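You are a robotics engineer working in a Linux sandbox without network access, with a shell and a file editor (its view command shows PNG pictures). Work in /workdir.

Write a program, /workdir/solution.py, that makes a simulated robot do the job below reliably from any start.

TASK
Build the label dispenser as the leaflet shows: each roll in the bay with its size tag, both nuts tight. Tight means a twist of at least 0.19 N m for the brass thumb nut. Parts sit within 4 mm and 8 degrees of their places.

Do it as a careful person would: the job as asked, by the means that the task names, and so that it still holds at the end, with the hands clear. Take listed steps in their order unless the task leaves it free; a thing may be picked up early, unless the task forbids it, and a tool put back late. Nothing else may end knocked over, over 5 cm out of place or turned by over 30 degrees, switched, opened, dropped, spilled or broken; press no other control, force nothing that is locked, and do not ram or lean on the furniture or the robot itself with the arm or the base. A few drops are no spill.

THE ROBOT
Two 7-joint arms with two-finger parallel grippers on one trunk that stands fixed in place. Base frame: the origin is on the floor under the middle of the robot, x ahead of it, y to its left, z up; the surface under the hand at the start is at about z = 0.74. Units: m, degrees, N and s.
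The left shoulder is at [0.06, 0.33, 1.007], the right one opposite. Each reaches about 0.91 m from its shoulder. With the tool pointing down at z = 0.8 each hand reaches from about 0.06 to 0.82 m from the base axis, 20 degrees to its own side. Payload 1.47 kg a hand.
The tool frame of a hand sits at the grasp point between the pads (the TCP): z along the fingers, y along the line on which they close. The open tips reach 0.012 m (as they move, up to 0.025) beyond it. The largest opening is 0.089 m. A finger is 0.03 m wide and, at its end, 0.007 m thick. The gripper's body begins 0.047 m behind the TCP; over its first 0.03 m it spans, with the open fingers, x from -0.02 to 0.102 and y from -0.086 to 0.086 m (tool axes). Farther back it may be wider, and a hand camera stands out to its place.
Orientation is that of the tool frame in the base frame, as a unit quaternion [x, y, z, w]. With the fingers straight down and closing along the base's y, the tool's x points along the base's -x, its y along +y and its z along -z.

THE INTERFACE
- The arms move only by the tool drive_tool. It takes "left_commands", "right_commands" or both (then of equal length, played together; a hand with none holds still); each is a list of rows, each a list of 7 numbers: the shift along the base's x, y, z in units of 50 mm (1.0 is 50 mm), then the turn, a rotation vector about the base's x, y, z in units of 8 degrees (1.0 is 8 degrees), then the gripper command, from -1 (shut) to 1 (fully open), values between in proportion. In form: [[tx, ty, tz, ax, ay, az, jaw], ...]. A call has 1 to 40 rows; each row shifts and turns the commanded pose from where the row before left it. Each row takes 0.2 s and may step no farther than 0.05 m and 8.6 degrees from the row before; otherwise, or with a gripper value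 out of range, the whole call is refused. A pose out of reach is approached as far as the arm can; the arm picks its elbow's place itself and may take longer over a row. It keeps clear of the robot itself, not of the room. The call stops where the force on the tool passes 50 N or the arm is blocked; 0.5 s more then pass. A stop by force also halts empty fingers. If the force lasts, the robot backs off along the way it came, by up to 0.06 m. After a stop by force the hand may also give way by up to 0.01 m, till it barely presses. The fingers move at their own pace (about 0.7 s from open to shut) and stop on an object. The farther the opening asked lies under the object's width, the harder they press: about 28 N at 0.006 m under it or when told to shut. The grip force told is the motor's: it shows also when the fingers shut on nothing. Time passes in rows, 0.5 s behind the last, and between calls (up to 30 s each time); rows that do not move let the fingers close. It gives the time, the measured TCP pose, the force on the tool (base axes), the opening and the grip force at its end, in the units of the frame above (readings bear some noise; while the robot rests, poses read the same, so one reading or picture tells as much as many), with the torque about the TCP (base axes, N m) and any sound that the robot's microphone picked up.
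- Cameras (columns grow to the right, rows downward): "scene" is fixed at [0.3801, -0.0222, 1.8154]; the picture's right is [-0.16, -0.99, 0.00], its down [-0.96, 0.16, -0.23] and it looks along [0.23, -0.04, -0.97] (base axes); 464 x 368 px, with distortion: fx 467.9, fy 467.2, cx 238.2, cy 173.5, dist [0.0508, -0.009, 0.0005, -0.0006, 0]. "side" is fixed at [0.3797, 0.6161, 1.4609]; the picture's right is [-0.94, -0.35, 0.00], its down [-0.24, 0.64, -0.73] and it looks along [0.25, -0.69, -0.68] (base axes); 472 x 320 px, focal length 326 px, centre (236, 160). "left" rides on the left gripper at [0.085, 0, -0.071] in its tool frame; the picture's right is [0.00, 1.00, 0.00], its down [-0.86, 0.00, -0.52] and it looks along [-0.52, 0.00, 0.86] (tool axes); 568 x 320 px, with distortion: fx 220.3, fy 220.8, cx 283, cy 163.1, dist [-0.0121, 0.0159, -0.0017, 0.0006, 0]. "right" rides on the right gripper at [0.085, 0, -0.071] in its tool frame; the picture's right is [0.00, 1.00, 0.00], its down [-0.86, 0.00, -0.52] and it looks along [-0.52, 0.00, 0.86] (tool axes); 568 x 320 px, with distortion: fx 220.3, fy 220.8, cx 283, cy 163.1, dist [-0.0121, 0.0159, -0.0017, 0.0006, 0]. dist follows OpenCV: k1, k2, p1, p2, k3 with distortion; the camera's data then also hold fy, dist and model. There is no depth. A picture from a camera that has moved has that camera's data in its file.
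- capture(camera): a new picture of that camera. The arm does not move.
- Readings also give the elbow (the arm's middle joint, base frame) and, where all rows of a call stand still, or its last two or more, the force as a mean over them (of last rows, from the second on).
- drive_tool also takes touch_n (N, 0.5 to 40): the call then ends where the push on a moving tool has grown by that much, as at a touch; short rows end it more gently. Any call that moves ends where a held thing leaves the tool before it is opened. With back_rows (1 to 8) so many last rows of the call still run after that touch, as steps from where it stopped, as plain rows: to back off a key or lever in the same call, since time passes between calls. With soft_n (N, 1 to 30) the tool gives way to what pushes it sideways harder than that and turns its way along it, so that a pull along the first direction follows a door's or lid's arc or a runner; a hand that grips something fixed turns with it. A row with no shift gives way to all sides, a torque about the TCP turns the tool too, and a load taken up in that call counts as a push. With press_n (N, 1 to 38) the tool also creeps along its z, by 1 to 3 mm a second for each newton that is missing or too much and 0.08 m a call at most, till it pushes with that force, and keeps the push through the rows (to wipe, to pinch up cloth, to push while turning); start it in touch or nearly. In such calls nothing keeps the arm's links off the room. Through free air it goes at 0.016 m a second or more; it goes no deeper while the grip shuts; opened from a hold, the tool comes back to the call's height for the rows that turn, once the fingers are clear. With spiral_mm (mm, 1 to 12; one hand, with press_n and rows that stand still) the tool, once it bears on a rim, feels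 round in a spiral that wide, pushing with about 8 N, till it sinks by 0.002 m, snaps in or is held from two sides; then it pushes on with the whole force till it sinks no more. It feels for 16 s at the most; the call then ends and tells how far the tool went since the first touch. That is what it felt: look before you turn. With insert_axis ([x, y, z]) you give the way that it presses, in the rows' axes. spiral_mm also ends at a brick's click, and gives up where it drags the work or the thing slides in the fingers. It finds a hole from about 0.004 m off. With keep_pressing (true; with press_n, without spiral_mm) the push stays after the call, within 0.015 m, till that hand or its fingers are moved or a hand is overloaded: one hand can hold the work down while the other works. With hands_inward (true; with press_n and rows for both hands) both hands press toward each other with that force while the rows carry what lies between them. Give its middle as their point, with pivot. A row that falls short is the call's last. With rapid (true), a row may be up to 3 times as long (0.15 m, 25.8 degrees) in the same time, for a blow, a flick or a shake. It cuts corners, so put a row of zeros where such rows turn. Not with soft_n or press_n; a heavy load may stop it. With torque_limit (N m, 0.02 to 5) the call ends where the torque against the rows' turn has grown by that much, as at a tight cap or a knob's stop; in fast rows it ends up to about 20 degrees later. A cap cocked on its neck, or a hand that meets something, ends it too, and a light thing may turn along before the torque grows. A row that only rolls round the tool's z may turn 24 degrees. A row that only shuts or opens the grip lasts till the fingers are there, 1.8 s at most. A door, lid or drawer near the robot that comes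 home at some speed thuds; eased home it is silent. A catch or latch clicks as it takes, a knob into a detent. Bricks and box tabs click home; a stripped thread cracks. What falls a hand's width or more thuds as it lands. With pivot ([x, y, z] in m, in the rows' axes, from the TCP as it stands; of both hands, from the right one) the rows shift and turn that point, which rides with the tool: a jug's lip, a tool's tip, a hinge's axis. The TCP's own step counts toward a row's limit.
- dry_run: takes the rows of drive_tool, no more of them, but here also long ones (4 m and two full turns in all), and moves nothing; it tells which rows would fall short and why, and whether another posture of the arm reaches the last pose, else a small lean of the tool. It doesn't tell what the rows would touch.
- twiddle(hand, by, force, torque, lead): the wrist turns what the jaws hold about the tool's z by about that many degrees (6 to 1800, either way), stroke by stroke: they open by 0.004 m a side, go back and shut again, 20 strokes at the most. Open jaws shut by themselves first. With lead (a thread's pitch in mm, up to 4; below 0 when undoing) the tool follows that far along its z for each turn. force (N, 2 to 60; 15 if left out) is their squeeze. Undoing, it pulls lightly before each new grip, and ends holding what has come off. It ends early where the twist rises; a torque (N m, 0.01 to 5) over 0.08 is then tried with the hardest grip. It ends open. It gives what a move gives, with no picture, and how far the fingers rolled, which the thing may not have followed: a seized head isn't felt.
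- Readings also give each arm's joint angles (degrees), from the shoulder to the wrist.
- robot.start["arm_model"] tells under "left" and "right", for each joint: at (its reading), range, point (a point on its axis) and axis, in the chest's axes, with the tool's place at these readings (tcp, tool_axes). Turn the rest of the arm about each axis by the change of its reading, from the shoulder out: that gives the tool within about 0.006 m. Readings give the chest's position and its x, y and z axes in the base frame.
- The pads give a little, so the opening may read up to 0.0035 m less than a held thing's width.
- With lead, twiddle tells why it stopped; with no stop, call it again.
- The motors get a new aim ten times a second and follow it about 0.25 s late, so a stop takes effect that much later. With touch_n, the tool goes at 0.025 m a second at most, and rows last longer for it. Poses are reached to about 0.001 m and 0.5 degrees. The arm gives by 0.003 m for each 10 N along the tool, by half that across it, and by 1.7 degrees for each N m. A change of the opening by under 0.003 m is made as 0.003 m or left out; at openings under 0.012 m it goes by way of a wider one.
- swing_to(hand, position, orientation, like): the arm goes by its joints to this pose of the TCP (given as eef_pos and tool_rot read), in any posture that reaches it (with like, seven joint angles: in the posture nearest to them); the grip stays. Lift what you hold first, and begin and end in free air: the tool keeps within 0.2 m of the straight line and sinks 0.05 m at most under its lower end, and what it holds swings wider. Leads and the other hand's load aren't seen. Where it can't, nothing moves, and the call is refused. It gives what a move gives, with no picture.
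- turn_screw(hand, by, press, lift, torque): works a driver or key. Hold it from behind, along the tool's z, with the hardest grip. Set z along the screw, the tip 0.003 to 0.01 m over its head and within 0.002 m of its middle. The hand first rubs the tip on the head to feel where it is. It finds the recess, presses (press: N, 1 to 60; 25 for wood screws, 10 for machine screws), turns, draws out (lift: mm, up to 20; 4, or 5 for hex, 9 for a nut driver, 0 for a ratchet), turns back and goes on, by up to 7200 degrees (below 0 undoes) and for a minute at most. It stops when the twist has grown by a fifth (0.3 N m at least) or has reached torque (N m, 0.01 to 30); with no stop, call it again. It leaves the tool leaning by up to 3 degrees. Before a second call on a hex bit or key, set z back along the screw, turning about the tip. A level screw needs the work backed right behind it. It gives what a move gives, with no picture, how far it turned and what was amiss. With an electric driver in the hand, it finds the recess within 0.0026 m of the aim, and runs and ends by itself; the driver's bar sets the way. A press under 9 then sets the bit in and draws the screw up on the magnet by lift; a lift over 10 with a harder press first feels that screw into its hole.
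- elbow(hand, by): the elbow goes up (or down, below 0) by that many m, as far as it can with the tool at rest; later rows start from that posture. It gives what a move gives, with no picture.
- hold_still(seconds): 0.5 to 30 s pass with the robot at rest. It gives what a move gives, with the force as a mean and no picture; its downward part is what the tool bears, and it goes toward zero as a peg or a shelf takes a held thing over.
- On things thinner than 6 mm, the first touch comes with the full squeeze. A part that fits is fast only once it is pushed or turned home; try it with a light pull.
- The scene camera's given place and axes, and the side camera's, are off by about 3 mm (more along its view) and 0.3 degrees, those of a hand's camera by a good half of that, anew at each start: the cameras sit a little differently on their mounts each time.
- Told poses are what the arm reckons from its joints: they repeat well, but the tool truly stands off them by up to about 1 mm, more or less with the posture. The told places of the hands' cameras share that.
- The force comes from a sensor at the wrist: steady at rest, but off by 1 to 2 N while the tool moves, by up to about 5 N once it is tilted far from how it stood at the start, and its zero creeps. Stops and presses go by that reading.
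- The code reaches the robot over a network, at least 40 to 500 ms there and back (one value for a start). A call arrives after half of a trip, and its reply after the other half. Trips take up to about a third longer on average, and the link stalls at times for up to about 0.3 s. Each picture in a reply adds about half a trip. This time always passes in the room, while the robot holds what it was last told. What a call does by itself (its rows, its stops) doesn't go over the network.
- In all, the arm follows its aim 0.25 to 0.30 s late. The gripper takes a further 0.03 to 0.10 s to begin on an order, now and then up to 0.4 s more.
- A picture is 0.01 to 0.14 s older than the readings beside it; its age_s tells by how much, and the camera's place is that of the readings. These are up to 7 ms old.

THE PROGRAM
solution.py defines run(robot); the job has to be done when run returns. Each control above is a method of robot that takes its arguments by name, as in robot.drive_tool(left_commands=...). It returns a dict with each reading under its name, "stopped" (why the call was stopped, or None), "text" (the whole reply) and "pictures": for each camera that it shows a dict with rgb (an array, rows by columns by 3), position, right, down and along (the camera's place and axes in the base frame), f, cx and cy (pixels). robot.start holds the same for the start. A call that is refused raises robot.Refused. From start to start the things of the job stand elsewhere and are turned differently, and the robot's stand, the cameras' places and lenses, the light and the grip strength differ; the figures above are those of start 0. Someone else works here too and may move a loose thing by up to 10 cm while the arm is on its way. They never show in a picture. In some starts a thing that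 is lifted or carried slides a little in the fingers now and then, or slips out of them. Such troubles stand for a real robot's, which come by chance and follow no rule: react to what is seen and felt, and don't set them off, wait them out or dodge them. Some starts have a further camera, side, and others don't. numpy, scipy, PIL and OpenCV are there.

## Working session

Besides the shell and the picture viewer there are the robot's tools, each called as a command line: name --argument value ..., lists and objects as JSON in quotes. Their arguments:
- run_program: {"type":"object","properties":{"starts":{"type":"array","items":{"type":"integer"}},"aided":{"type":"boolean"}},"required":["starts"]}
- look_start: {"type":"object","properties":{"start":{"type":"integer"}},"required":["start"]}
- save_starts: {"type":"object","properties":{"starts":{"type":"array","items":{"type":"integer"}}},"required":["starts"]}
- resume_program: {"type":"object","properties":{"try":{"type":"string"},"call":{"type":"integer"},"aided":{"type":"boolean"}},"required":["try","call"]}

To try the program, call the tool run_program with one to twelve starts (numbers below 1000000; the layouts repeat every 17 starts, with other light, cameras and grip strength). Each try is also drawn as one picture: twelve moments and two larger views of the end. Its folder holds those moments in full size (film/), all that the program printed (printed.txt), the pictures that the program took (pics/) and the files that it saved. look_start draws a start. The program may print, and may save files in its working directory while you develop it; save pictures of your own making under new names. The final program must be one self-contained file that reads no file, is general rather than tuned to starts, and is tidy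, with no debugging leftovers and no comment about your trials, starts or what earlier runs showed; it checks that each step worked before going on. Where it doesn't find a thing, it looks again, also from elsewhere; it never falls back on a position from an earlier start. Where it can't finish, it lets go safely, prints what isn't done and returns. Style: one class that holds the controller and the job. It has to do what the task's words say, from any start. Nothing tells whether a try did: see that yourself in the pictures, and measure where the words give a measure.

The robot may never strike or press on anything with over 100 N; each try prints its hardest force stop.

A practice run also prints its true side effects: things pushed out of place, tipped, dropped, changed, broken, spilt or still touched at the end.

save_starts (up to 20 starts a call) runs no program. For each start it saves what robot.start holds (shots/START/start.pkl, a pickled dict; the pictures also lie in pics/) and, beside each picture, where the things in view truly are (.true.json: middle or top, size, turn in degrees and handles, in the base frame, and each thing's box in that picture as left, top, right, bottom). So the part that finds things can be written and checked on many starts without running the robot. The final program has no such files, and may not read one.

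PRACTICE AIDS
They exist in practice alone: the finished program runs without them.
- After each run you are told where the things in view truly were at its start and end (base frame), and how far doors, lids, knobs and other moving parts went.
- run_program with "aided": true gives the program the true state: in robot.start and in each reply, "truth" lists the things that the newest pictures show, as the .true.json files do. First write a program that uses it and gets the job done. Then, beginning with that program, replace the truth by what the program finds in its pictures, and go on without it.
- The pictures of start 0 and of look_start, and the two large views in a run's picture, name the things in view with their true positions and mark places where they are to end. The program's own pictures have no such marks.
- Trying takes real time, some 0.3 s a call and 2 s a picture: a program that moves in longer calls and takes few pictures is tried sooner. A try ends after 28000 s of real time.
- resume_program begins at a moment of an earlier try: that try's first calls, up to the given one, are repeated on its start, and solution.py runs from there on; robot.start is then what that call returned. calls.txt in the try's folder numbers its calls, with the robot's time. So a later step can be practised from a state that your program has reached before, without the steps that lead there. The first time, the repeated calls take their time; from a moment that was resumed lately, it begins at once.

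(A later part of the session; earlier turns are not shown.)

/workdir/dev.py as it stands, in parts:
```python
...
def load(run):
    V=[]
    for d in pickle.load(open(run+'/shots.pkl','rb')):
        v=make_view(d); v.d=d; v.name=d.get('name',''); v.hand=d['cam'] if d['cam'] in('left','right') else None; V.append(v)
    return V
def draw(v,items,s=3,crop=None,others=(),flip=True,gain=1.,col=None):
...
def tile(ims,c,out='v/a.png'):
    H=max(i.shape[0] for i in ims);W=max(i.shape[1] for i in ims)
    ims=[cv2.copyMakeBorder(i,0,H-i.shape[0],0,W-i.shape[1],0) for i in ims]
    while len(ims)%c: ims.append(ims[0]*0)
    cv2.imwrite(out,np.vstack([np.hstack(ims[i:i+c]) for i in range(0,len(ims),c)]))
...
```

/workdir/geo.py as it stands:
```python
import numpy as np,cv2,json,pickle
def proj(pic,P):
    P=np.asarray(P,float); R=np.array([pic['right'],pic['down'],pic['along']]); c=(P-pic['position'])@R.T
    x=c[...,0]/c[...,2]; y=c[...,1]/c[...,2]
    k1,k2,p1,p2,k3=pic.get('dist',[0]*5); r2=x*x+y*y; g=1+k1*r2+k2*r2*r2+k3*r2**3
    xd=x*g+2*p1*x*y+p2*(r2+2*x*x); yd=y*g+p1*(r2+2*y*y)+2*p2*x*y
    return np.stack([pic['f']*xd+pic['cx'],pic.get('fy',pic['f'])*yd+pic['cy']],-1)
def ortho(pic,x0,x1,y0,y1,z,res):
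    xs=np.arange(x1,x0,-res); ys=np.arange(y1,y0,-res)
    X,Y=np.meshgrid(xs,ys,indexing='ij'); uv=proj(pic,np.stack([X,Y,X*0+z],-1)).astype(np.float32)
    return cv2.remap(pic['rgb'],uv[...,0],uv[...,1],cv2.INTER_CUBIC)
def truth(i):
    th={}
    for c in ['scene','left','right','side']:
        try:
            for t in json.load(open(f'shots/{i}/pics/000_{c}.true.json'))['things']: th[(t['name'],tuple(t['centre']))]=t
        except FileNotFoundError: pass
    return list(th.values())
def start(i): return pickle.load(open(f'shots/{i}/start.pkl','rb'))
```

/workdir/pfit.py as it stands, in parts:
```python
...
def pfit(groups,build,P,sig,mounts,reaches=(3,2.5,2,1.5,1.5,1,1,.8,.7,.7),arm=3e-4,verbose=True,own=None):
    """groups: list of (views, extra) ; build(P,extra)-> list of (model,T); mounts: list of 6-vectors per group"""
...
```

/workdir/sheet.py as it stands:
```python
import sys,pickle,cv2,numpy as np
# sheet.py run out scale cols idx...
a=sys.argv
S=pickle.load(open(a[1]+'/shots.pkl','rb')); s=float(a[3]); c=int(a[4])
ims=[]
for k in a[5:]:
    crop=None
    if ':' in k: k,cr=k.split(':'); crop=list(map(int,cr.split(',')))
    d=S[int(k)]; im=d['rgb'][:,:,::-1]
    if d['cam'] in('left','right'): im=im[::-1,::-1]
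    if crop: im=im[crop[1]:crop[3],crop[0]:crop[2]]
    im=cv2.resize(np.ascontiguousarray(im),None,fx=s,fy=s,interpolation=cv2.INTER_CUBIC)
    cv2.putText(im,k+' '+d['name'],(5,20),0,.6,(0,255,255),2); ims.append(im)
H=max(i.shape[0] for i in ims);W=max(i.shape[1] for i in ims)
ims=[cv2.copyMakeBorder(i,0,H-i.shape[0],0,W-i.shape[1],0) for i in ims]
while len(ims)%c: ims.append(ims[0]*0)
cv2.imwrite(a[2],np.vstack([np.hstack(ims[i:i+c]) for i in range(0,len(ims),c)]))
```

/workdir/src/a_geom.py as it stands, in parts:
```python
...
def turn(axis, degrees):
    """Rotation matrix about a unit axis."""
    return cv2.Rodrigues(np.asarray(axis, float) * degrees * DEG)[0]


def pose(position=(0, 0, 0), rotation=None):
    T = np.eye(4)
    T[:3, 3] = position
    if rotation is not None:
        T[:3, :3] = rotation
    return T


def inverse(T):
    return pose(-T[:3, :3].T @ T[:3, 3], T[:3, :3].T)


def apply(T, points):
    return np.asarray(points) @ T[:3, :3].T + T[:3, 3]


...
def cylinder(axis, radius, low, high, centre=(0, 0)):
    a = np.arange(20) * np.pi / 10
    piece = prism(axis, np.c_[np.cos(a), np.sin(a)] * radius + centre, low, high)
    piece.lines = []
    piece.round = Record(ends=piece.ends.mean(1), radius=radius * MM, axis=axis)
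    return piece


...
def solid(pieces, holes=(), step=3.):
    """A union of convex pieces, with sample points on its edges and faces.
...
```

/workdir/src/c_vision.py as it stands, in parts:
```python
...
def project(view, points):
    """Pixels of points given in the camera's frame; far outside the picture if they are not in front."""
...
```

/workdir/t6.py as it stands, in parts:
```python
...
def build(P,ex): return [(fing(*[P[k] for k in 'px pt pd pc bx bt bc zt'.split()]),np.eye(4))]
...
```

View /workdir/v/a.png

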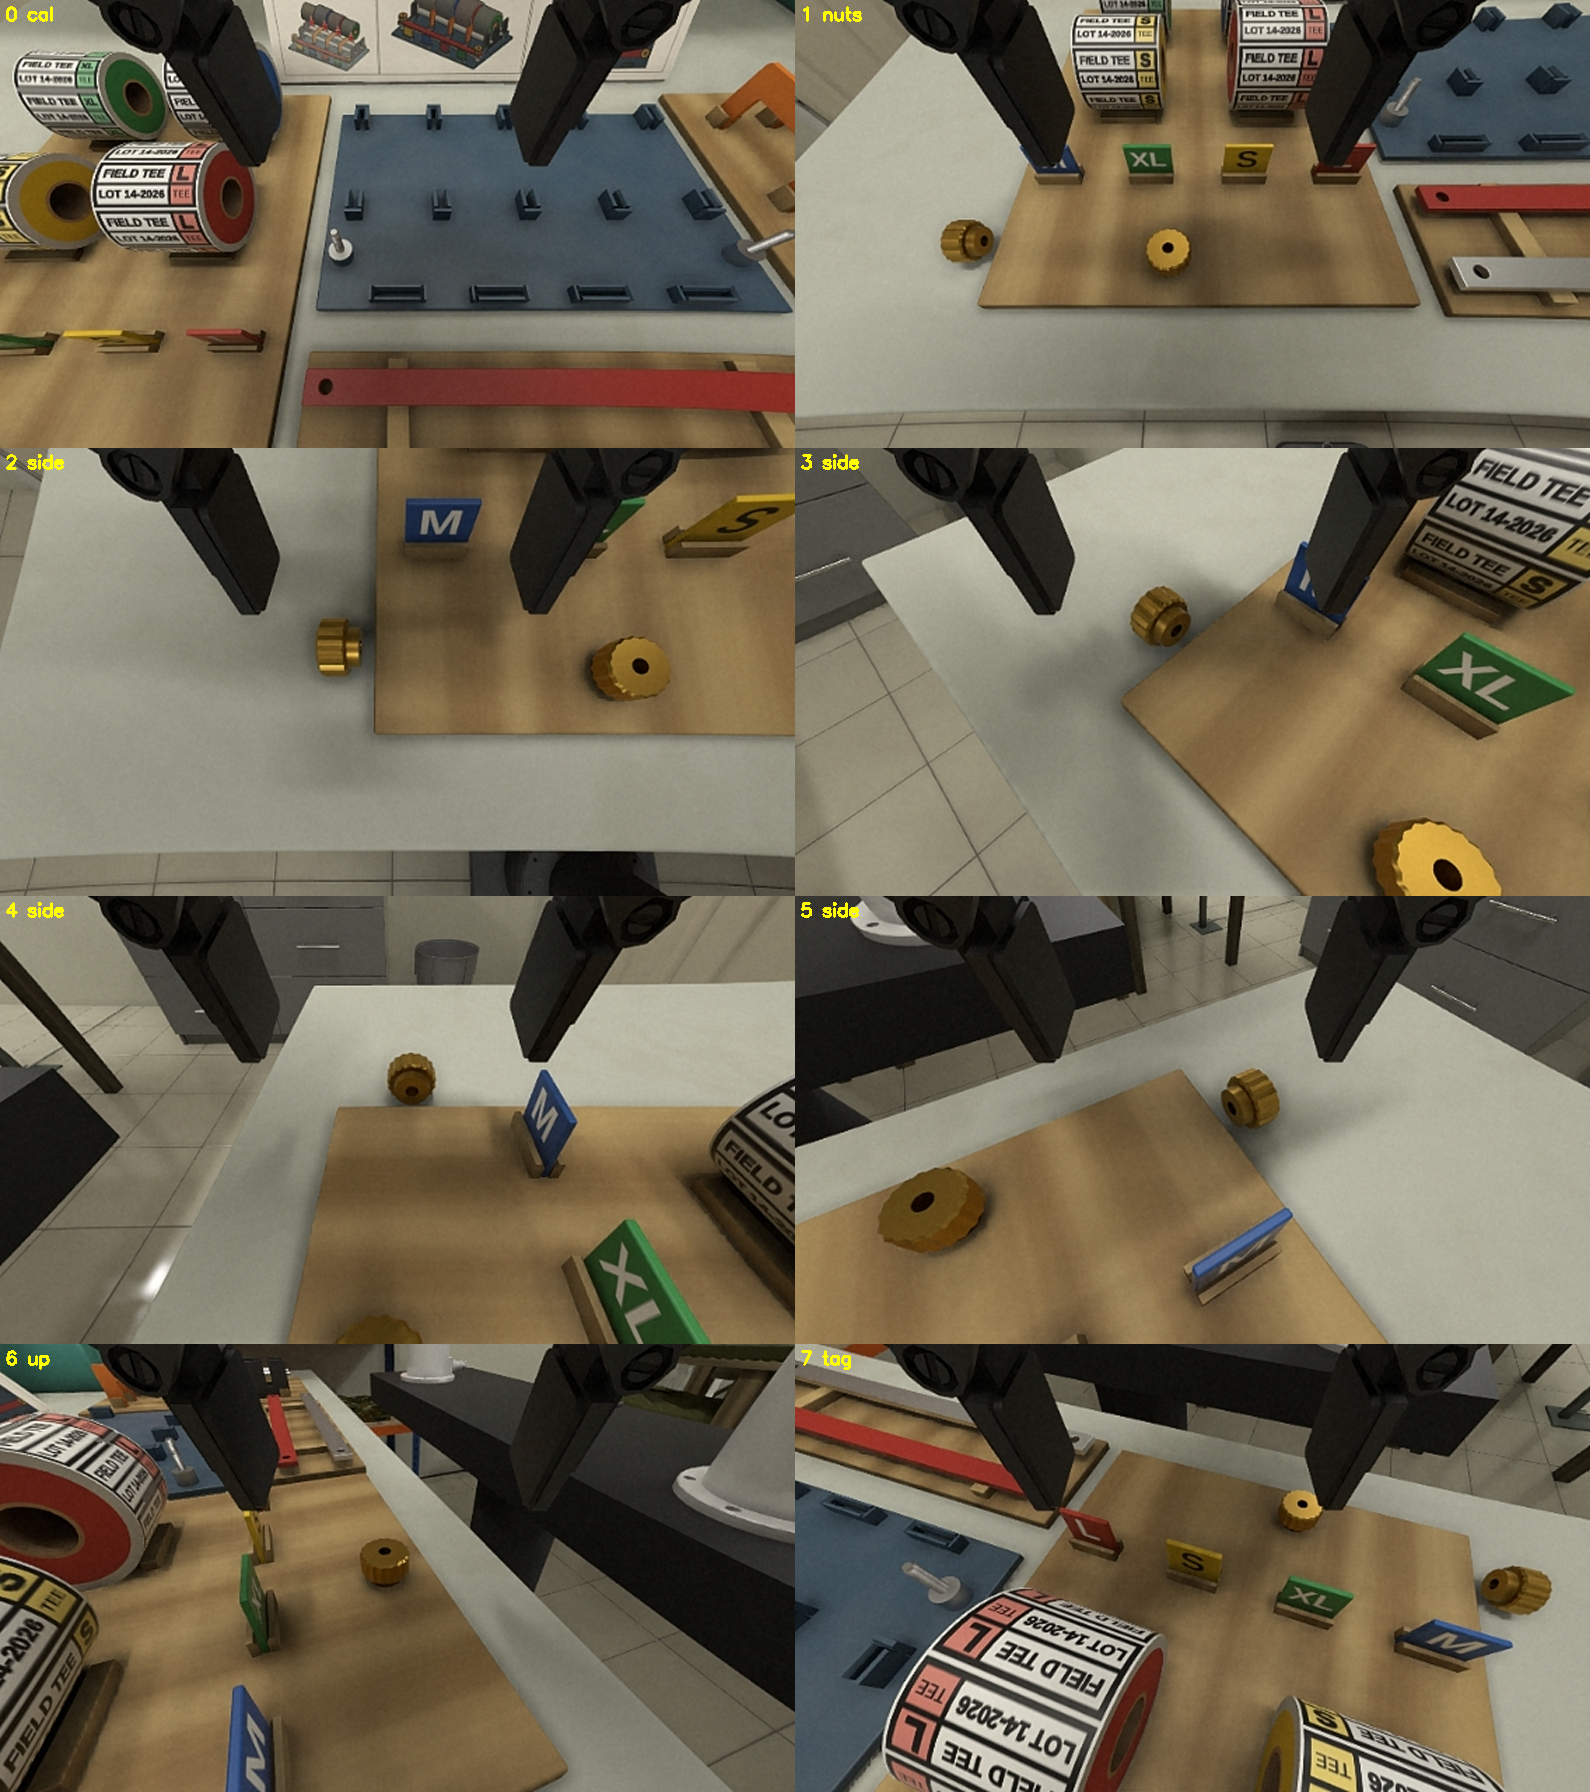

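View /workdir/v/b.png

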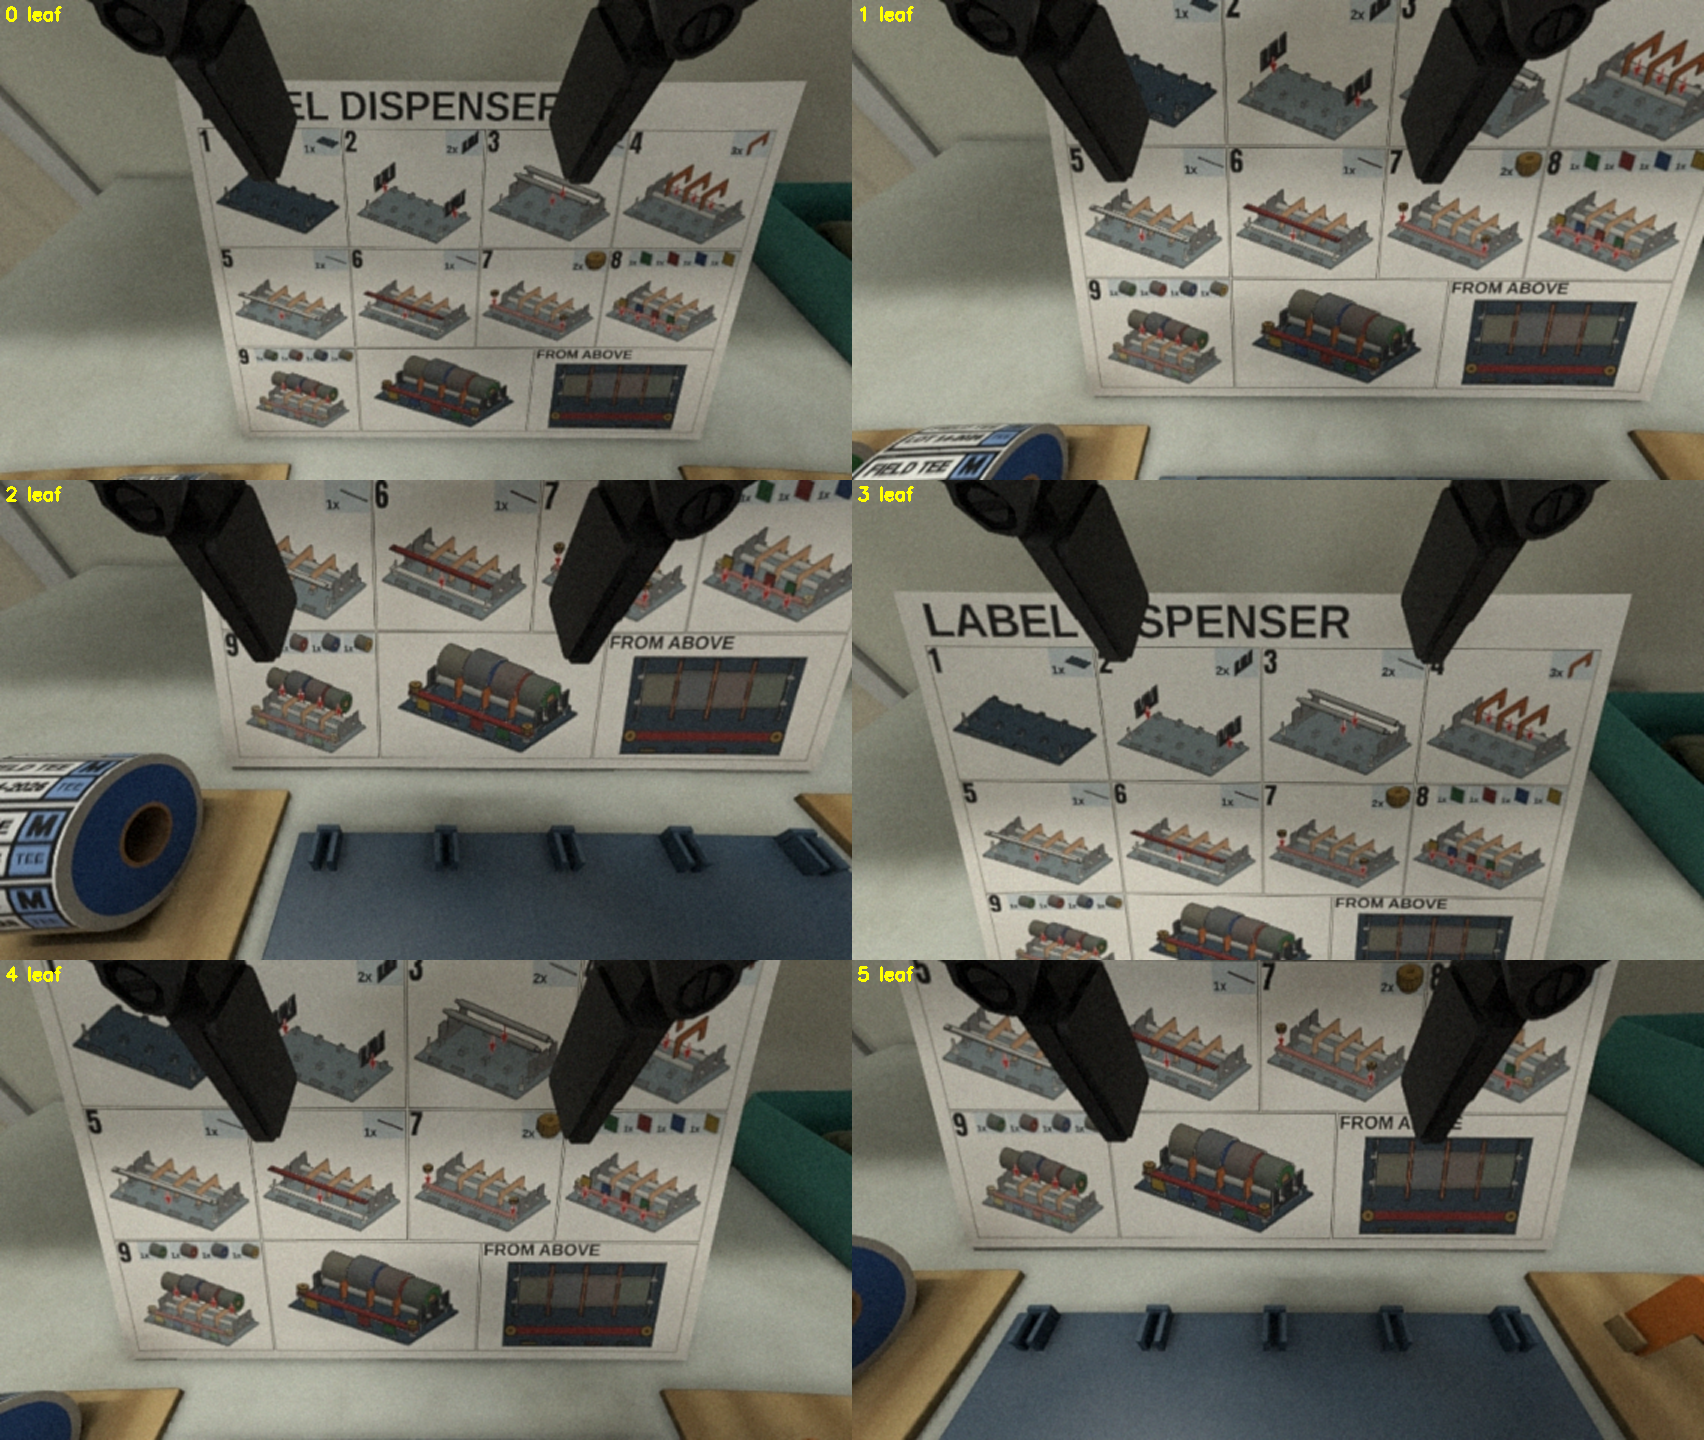

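```bash
cd /workdir && export OMP_NUM_THREADS=1 OPENBLAS_NUM_THREADS=1 && cat t6.py && cat > t7.py <<'E'
from t2 import *
V=load('runs/007_start6')
B=np.array([.55,0,.74])
@functools.cache
def nut(r,h,cr,ch,hr): return solid([cylinder(2,r,ch,ch+h),cylinder(2,cr,0,ch)],[(2,(0,0,0),hr),(2,(0,0,ch+h),hr)],step=1.5)
@functools.cache
def tag(w,t,h): return solid([box((-t,t),(-w,w),(0,h))],step=2)
@functools.cache
def roll(r,w,hr): return solid([cylinder(1,r,-w,w)],[(1,(0,s*w,0),hr) for s in(-1,1)],step=2)
P0,M0,_=pickle.load(open('fit1.pkl','rb'))
def build2(P,B):
    p=Record(**P); at=lambda x,y,z,R=None:pose(np.array(B)+np.array([x,y,z])*MM,R)
    S=build(P0,B)
    n=nut(p.r,p.h,p.cr,p.ch,p.hr)
    S+=[(n,at(p.x1,p.y1,p.z1)),(n,at(p.x2,p.y2,p.z2,turn(Z,p.a2)@turn(X,-90+p.b2)))]
    S+=[(tag(p.tw,p.tt,p.th),at(-115,y,8)) for y in(199,263,327,391)]
    S+=[(roll(r,p.rw,p.rh),at(x,y,8+r)) for r,x,y in((p.rL,-30,240),(p.rS,-30,350),(p.rM,75,240),(p.rX,75,350))]
    return S
P=dict(r=12,h=12,cr=8,ch=7,hr=3,x1=-185,y1=310,z1=8,x2=-175,y2=425,z2=12,a2=0,b2=0,tw=15,tt=1.5,th=32,rw=29,rh=12.5,rL=36,rS=32,rM=38,rX=34)
if __name__=='__main__':
    from scipy.optimize import least_squares
    def tri(obs):
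        f=lambda p:np.concatenate([project(V[i],apply(inverse(V[i].pose),B+p*MM))-(V[i].size-1-np.array(uv)/1.4) for i,uv in obs])
        r=least_squares(f,[-180,350,20.]); print(r.x,r.fun)
    tri([(1,(1168-795,248)),(2,(640,666-448)),(3,(1444-795,874-448)),(5,(922-795,1202-896)),(6,(385,1551-1344))])
    tri([(1,(984-795,241)),(3,(1178-795,628-448)),(4,(411,1091-896)),(5,(1232-795,1107-896))])
E
python t7.py
```

```text
from pfit import *
import geo,functools,os
@functools.cache
def fing(px,pt,pd,pc,bx,bt,bc,zt):
    w=44.4; ps=[]
    for s in(-1,1):
        o=lambda x,z,c:[(-x,z-36),(x,z-36),(x,z-c),(x-c,z),(c-x,z),(-x,z-c)]
        ps.append(prism(1,o(px,zt-pd,pc),*sorted((s*w,s*(w+pt)))))
        ps.append(prism(1,o(bx,zt,bc),*sorted((s*(w+pt),s*(w+bt)))))
    m=solid(ps,step=1.5); k=m.points[:,2]>(zt-27)*MM; m.points,m.tangents=m.points[k],m.tangents[k]
    return m
G=[]
for i in sorted(map(int,os.listdir('shots'))):
    d=geo.start(i)
    for h in('left','right'):
        v=make_view(d['pictures'][h]); v.hand=h; T=pose(d[h+'_eef_pos'],Rotation.from_quat(d[h+'_tool_rot']).as_matrix())
        v.told=inverse(T)@v.told; G.append(([v],None))
def build(P,ex): return [(fing(*[P[k] for k in 'px pt pd pc bx bt bc zt'.split()]),np.eye(4))]
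# keep silhouette edges only
import pfit as pf
_in=pf.in_sight
def sil(v,p,others):
    k=_in(v,p,others); m,T,_=others[0]; e=v.pose[:3,3]
    far=e+(p-e)*2
    return k&~blocked(m,e,far,-.25*MM)
pf.in_sight=sil
P=dict(px=14.3,pt=2,pd=1,pc=2.2,bx=15.5,bt=6.2,bc=2.2,zt=12.1)
M=[np.zeros(6) for g in G]
pfit(G,build,P,{k:0 for k in P},M,(7,6,5,4,3,3,2,2,1.5),arm=1e-6,verbose=False,own=1)
for it in range(3):
    P=pfit(G,build,P,{'pt':.3},M,(1.5,1,1,.7),arm=1e-6,verbose=False,own=1); print({k:round(float(x),2) for k,x in P.items()},np.mean(M,0)*1000,np.std(M,0)*1000)
print(M[0]*1000,M[1]*1000,M[11]*1000)
S=build(P,None)
tile([draw(G[i][0][0],S,5,(np.array([0,s*.044,0]),100,110),gain=2) for i,s in((0,1),(1,-1),(11,1))],3)
[-178.17  312.12   23.41] [-1.57  0.23 -0.01 -1.05 -2.61 -0.02 -3.57  0.55 -0.51  0.21]
[-167.4   426.47   12.26] [-0.8   0.61  0.52 -1.53 -0.84  1.05 -0.43  0.48]
```

```bash
cd /workdir && export OMP_NUM_THREADS=1 OPENBLAS_NUM_THREADS=1 && cat > t8.py <<'E'
from t7 import *
M=[np.zeros(6)]
G=[(V,B)]
pfit(G,lambda P,B:build(P0,B),{},{},M,(4,4,3,3,2,2,1))
P.update(x1=-178,y1=312,x2=-167.4,y2=426.5,ch=6,h=11,r=12.5)
fix={k:0 for k in P}
P=pfit(G,build2,P,{**fix,**{k:2 for k in 'x1 y1 x2 y2 a2'.split()}},M,(3,2,2,1.5))
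P=pfit(G,build2,P,{'z1':0.01,'a2':5},M,(2,2,1.5,1.5,1,1,.7))
S=build2(P,B)
tile([draw(V[i],S[-10:-8],6,(S[k][1][:3,3],80,80)) for i,k in((1,-10),(2,-10),(5,-10),(6,-10),(1,-9),(2,-9),(3,-9),(5,-9))],4)
tile([draw(V[i],S[-8:],2) for i in(0,7,8,9)],2,'v/b.png')
E
python t8.py
```

```text
mounts [[-1.38  0.57 -0.06  1.28  2.52  0.04]]
arm sd [0.19 0.15 0.18 0.25 0.21 0.15]
{0: 0.72, 3: 0.78, 4: 0.4, 6: 0.67, 7: 0.81, 8: 0.86, 9: 0.79, 10: 0.73, 11: 0.69, 12: 0.77, 13: 0.66, 14: 0.78, 15: 0.66, 16: 0.58, 17: 0.9, 18: 0.79, 1: 0.9, 2: 0.65, 19: 0.85, 20: 0.58}
x1=-178.29±0.06 y1=312.14±0.06 x2=-167.41±0.07 y2=426.20±0.07 a2=-0.57±0.33
mounts [[-1.53  0.73 -0.14  1.84  3.51  0.8 ]]
arm sd [0.29 0.25 0.16 0.24 0.28 0.59]
{0: 0.78, 3: 0.74, 4: 0.4, 6: 0.67, 7: 0.8, 8: 0.84, 9: 0.78, 10: 0.77, 11: 0.76, 12: 0.76, 13: 0.64, 14: 0.74, 15: 0.66, 16: 0.6, 17: 0.91, 23: 0.89, 24: 0.88, 25: 0.81, 27: 0.81, 28: 0.83, 30: 0.79, 18: 0.83, 21: 0.8, 22: 0.74, 26: 0.66, 29: 0.84, 1: 0.84, 2: 0.86, 19: 0.62, 20: 0.67}
r=12.27±0.04 h=11.37±0.10 cr=8.89±0.06 ch=5.12±0.09 hr=3.02±0.05 x1=-178.32±0.07 y1=312.30±0.07 z1=8.00±0.01 x2=-167.28±0.08 y2=426.27±0.11 z2=12.31±0.13 a2=-0.46±0.37 b2=1.47±0.41 tw=14.82±0.04 tt=1.43±0.02 th=31.56±0.08 rw=28.93±0.03 rh=12.47±0.06 rL=35.96±0.03 rS=31.95±0.04 rM=37.67±0.07 rX=33.91±0.07
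mounts [[-1.49  0.56  0.06  1.08  3.18  1.02]]
arm sd [0.23 0.21 0.28 0.22 0.22 0.48]
{0: 0.8, 3: 0.75, 4: 0.53, 6: 0.67, 7: 0.82, 8: 0.87, 9: 0.78, 10: 0.8, 11: 0.77, 12: 0.77, 13: 0.66, 14: 0.77, 15: 0.67, 16: 0.62, 17: 0.9, 23: 0.89, 24: 0.87, 25: 0.82, 27: 0.86, 28: 0.83, 30: 0.77, 18: 0.8, 21: 0.84, 22: 0.9, 26: 0.67, 29: 0.88, 1: 0.81, 2: 1.0, 19: 0.67, 20: 1.0}
```

View /workdir/v/a.png

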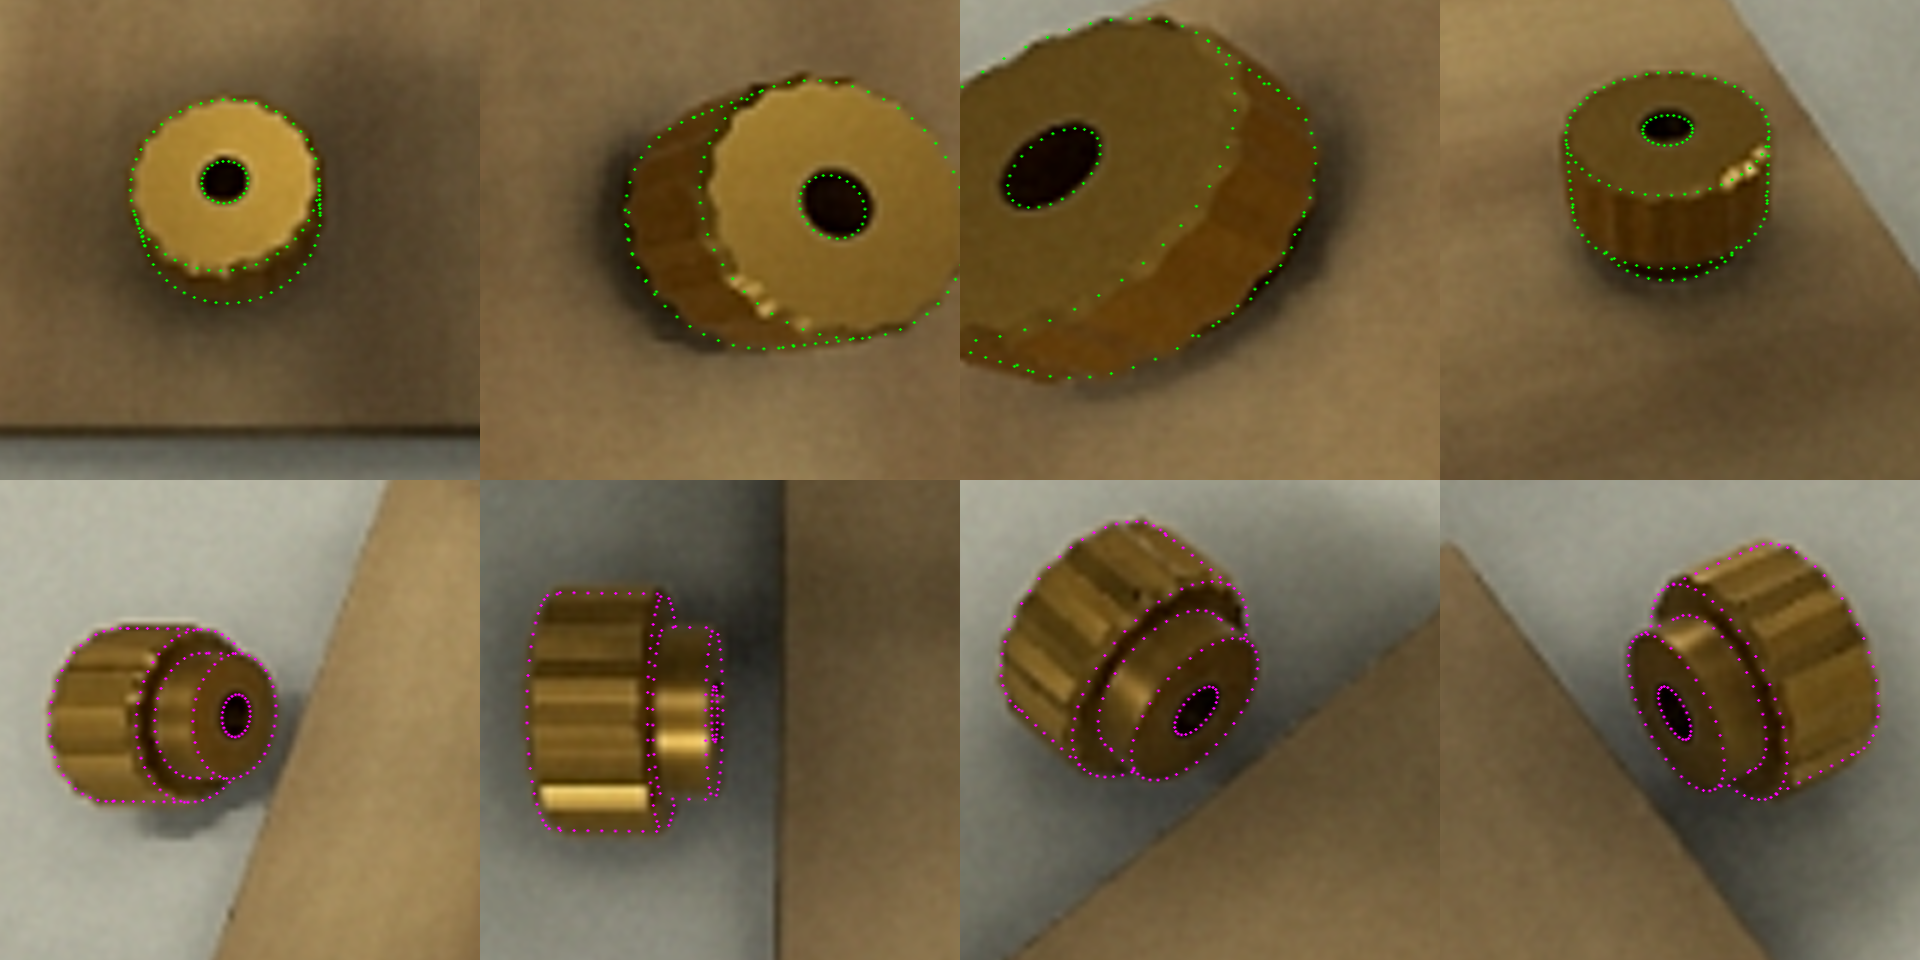

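View /workdir/v/b.png

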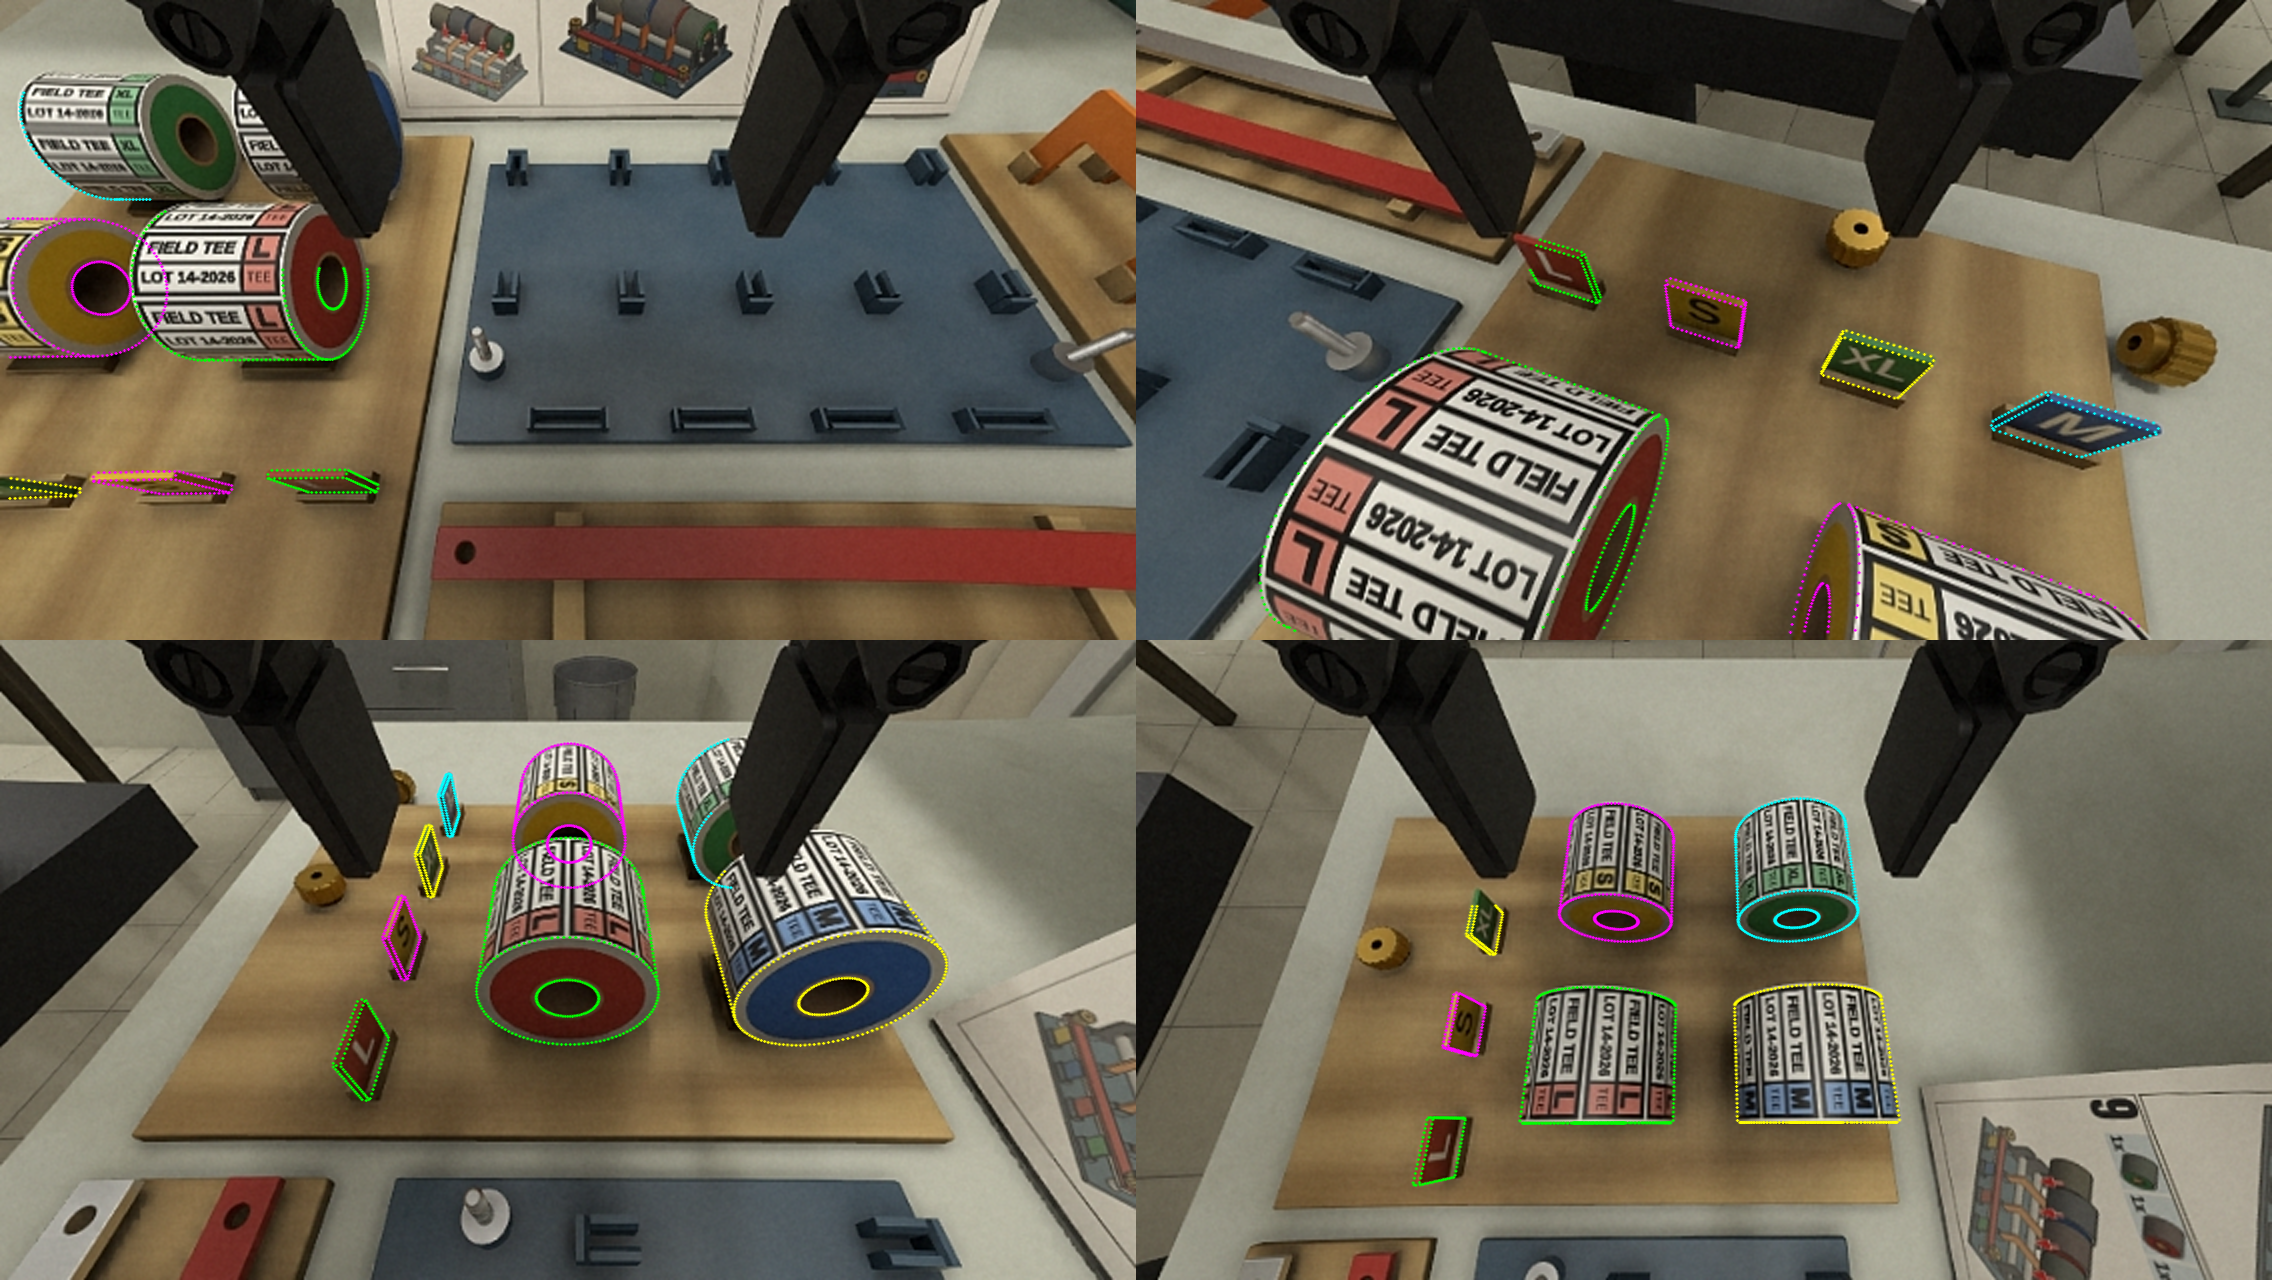

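```bash
cd /workdir && export OMP_NUM_THREADS=1 OPENBLAS_NUM_THREADS=1; ls runs runs/006_start5; tail -12 runs/006_start5/calls.txt | cut -c1-250; python sheet.py runs/006_start5 v/a.png 1.5 2 16 17 18 19 20 15
```

```text
runs:
002_start15
003_start5
005_start0
006_start5
007_start6

runs/006_start5:
calls.txt
film
film.png
pics
printed.txt
shots.pkl
solution.py
153 217.3 s drive_tool
154 219.3 s drive_tool
155 219.4 s capture
156 222.7 s drive_tool
157 222.8 s capture
158 226.8 s drive_tool
159 226.9 s capture
160 229.0 s drive_tool
161 230.8 s drive_tool
162 230.9 s capture
163 232.6 s drive_tool
164 232.7 s capture
```

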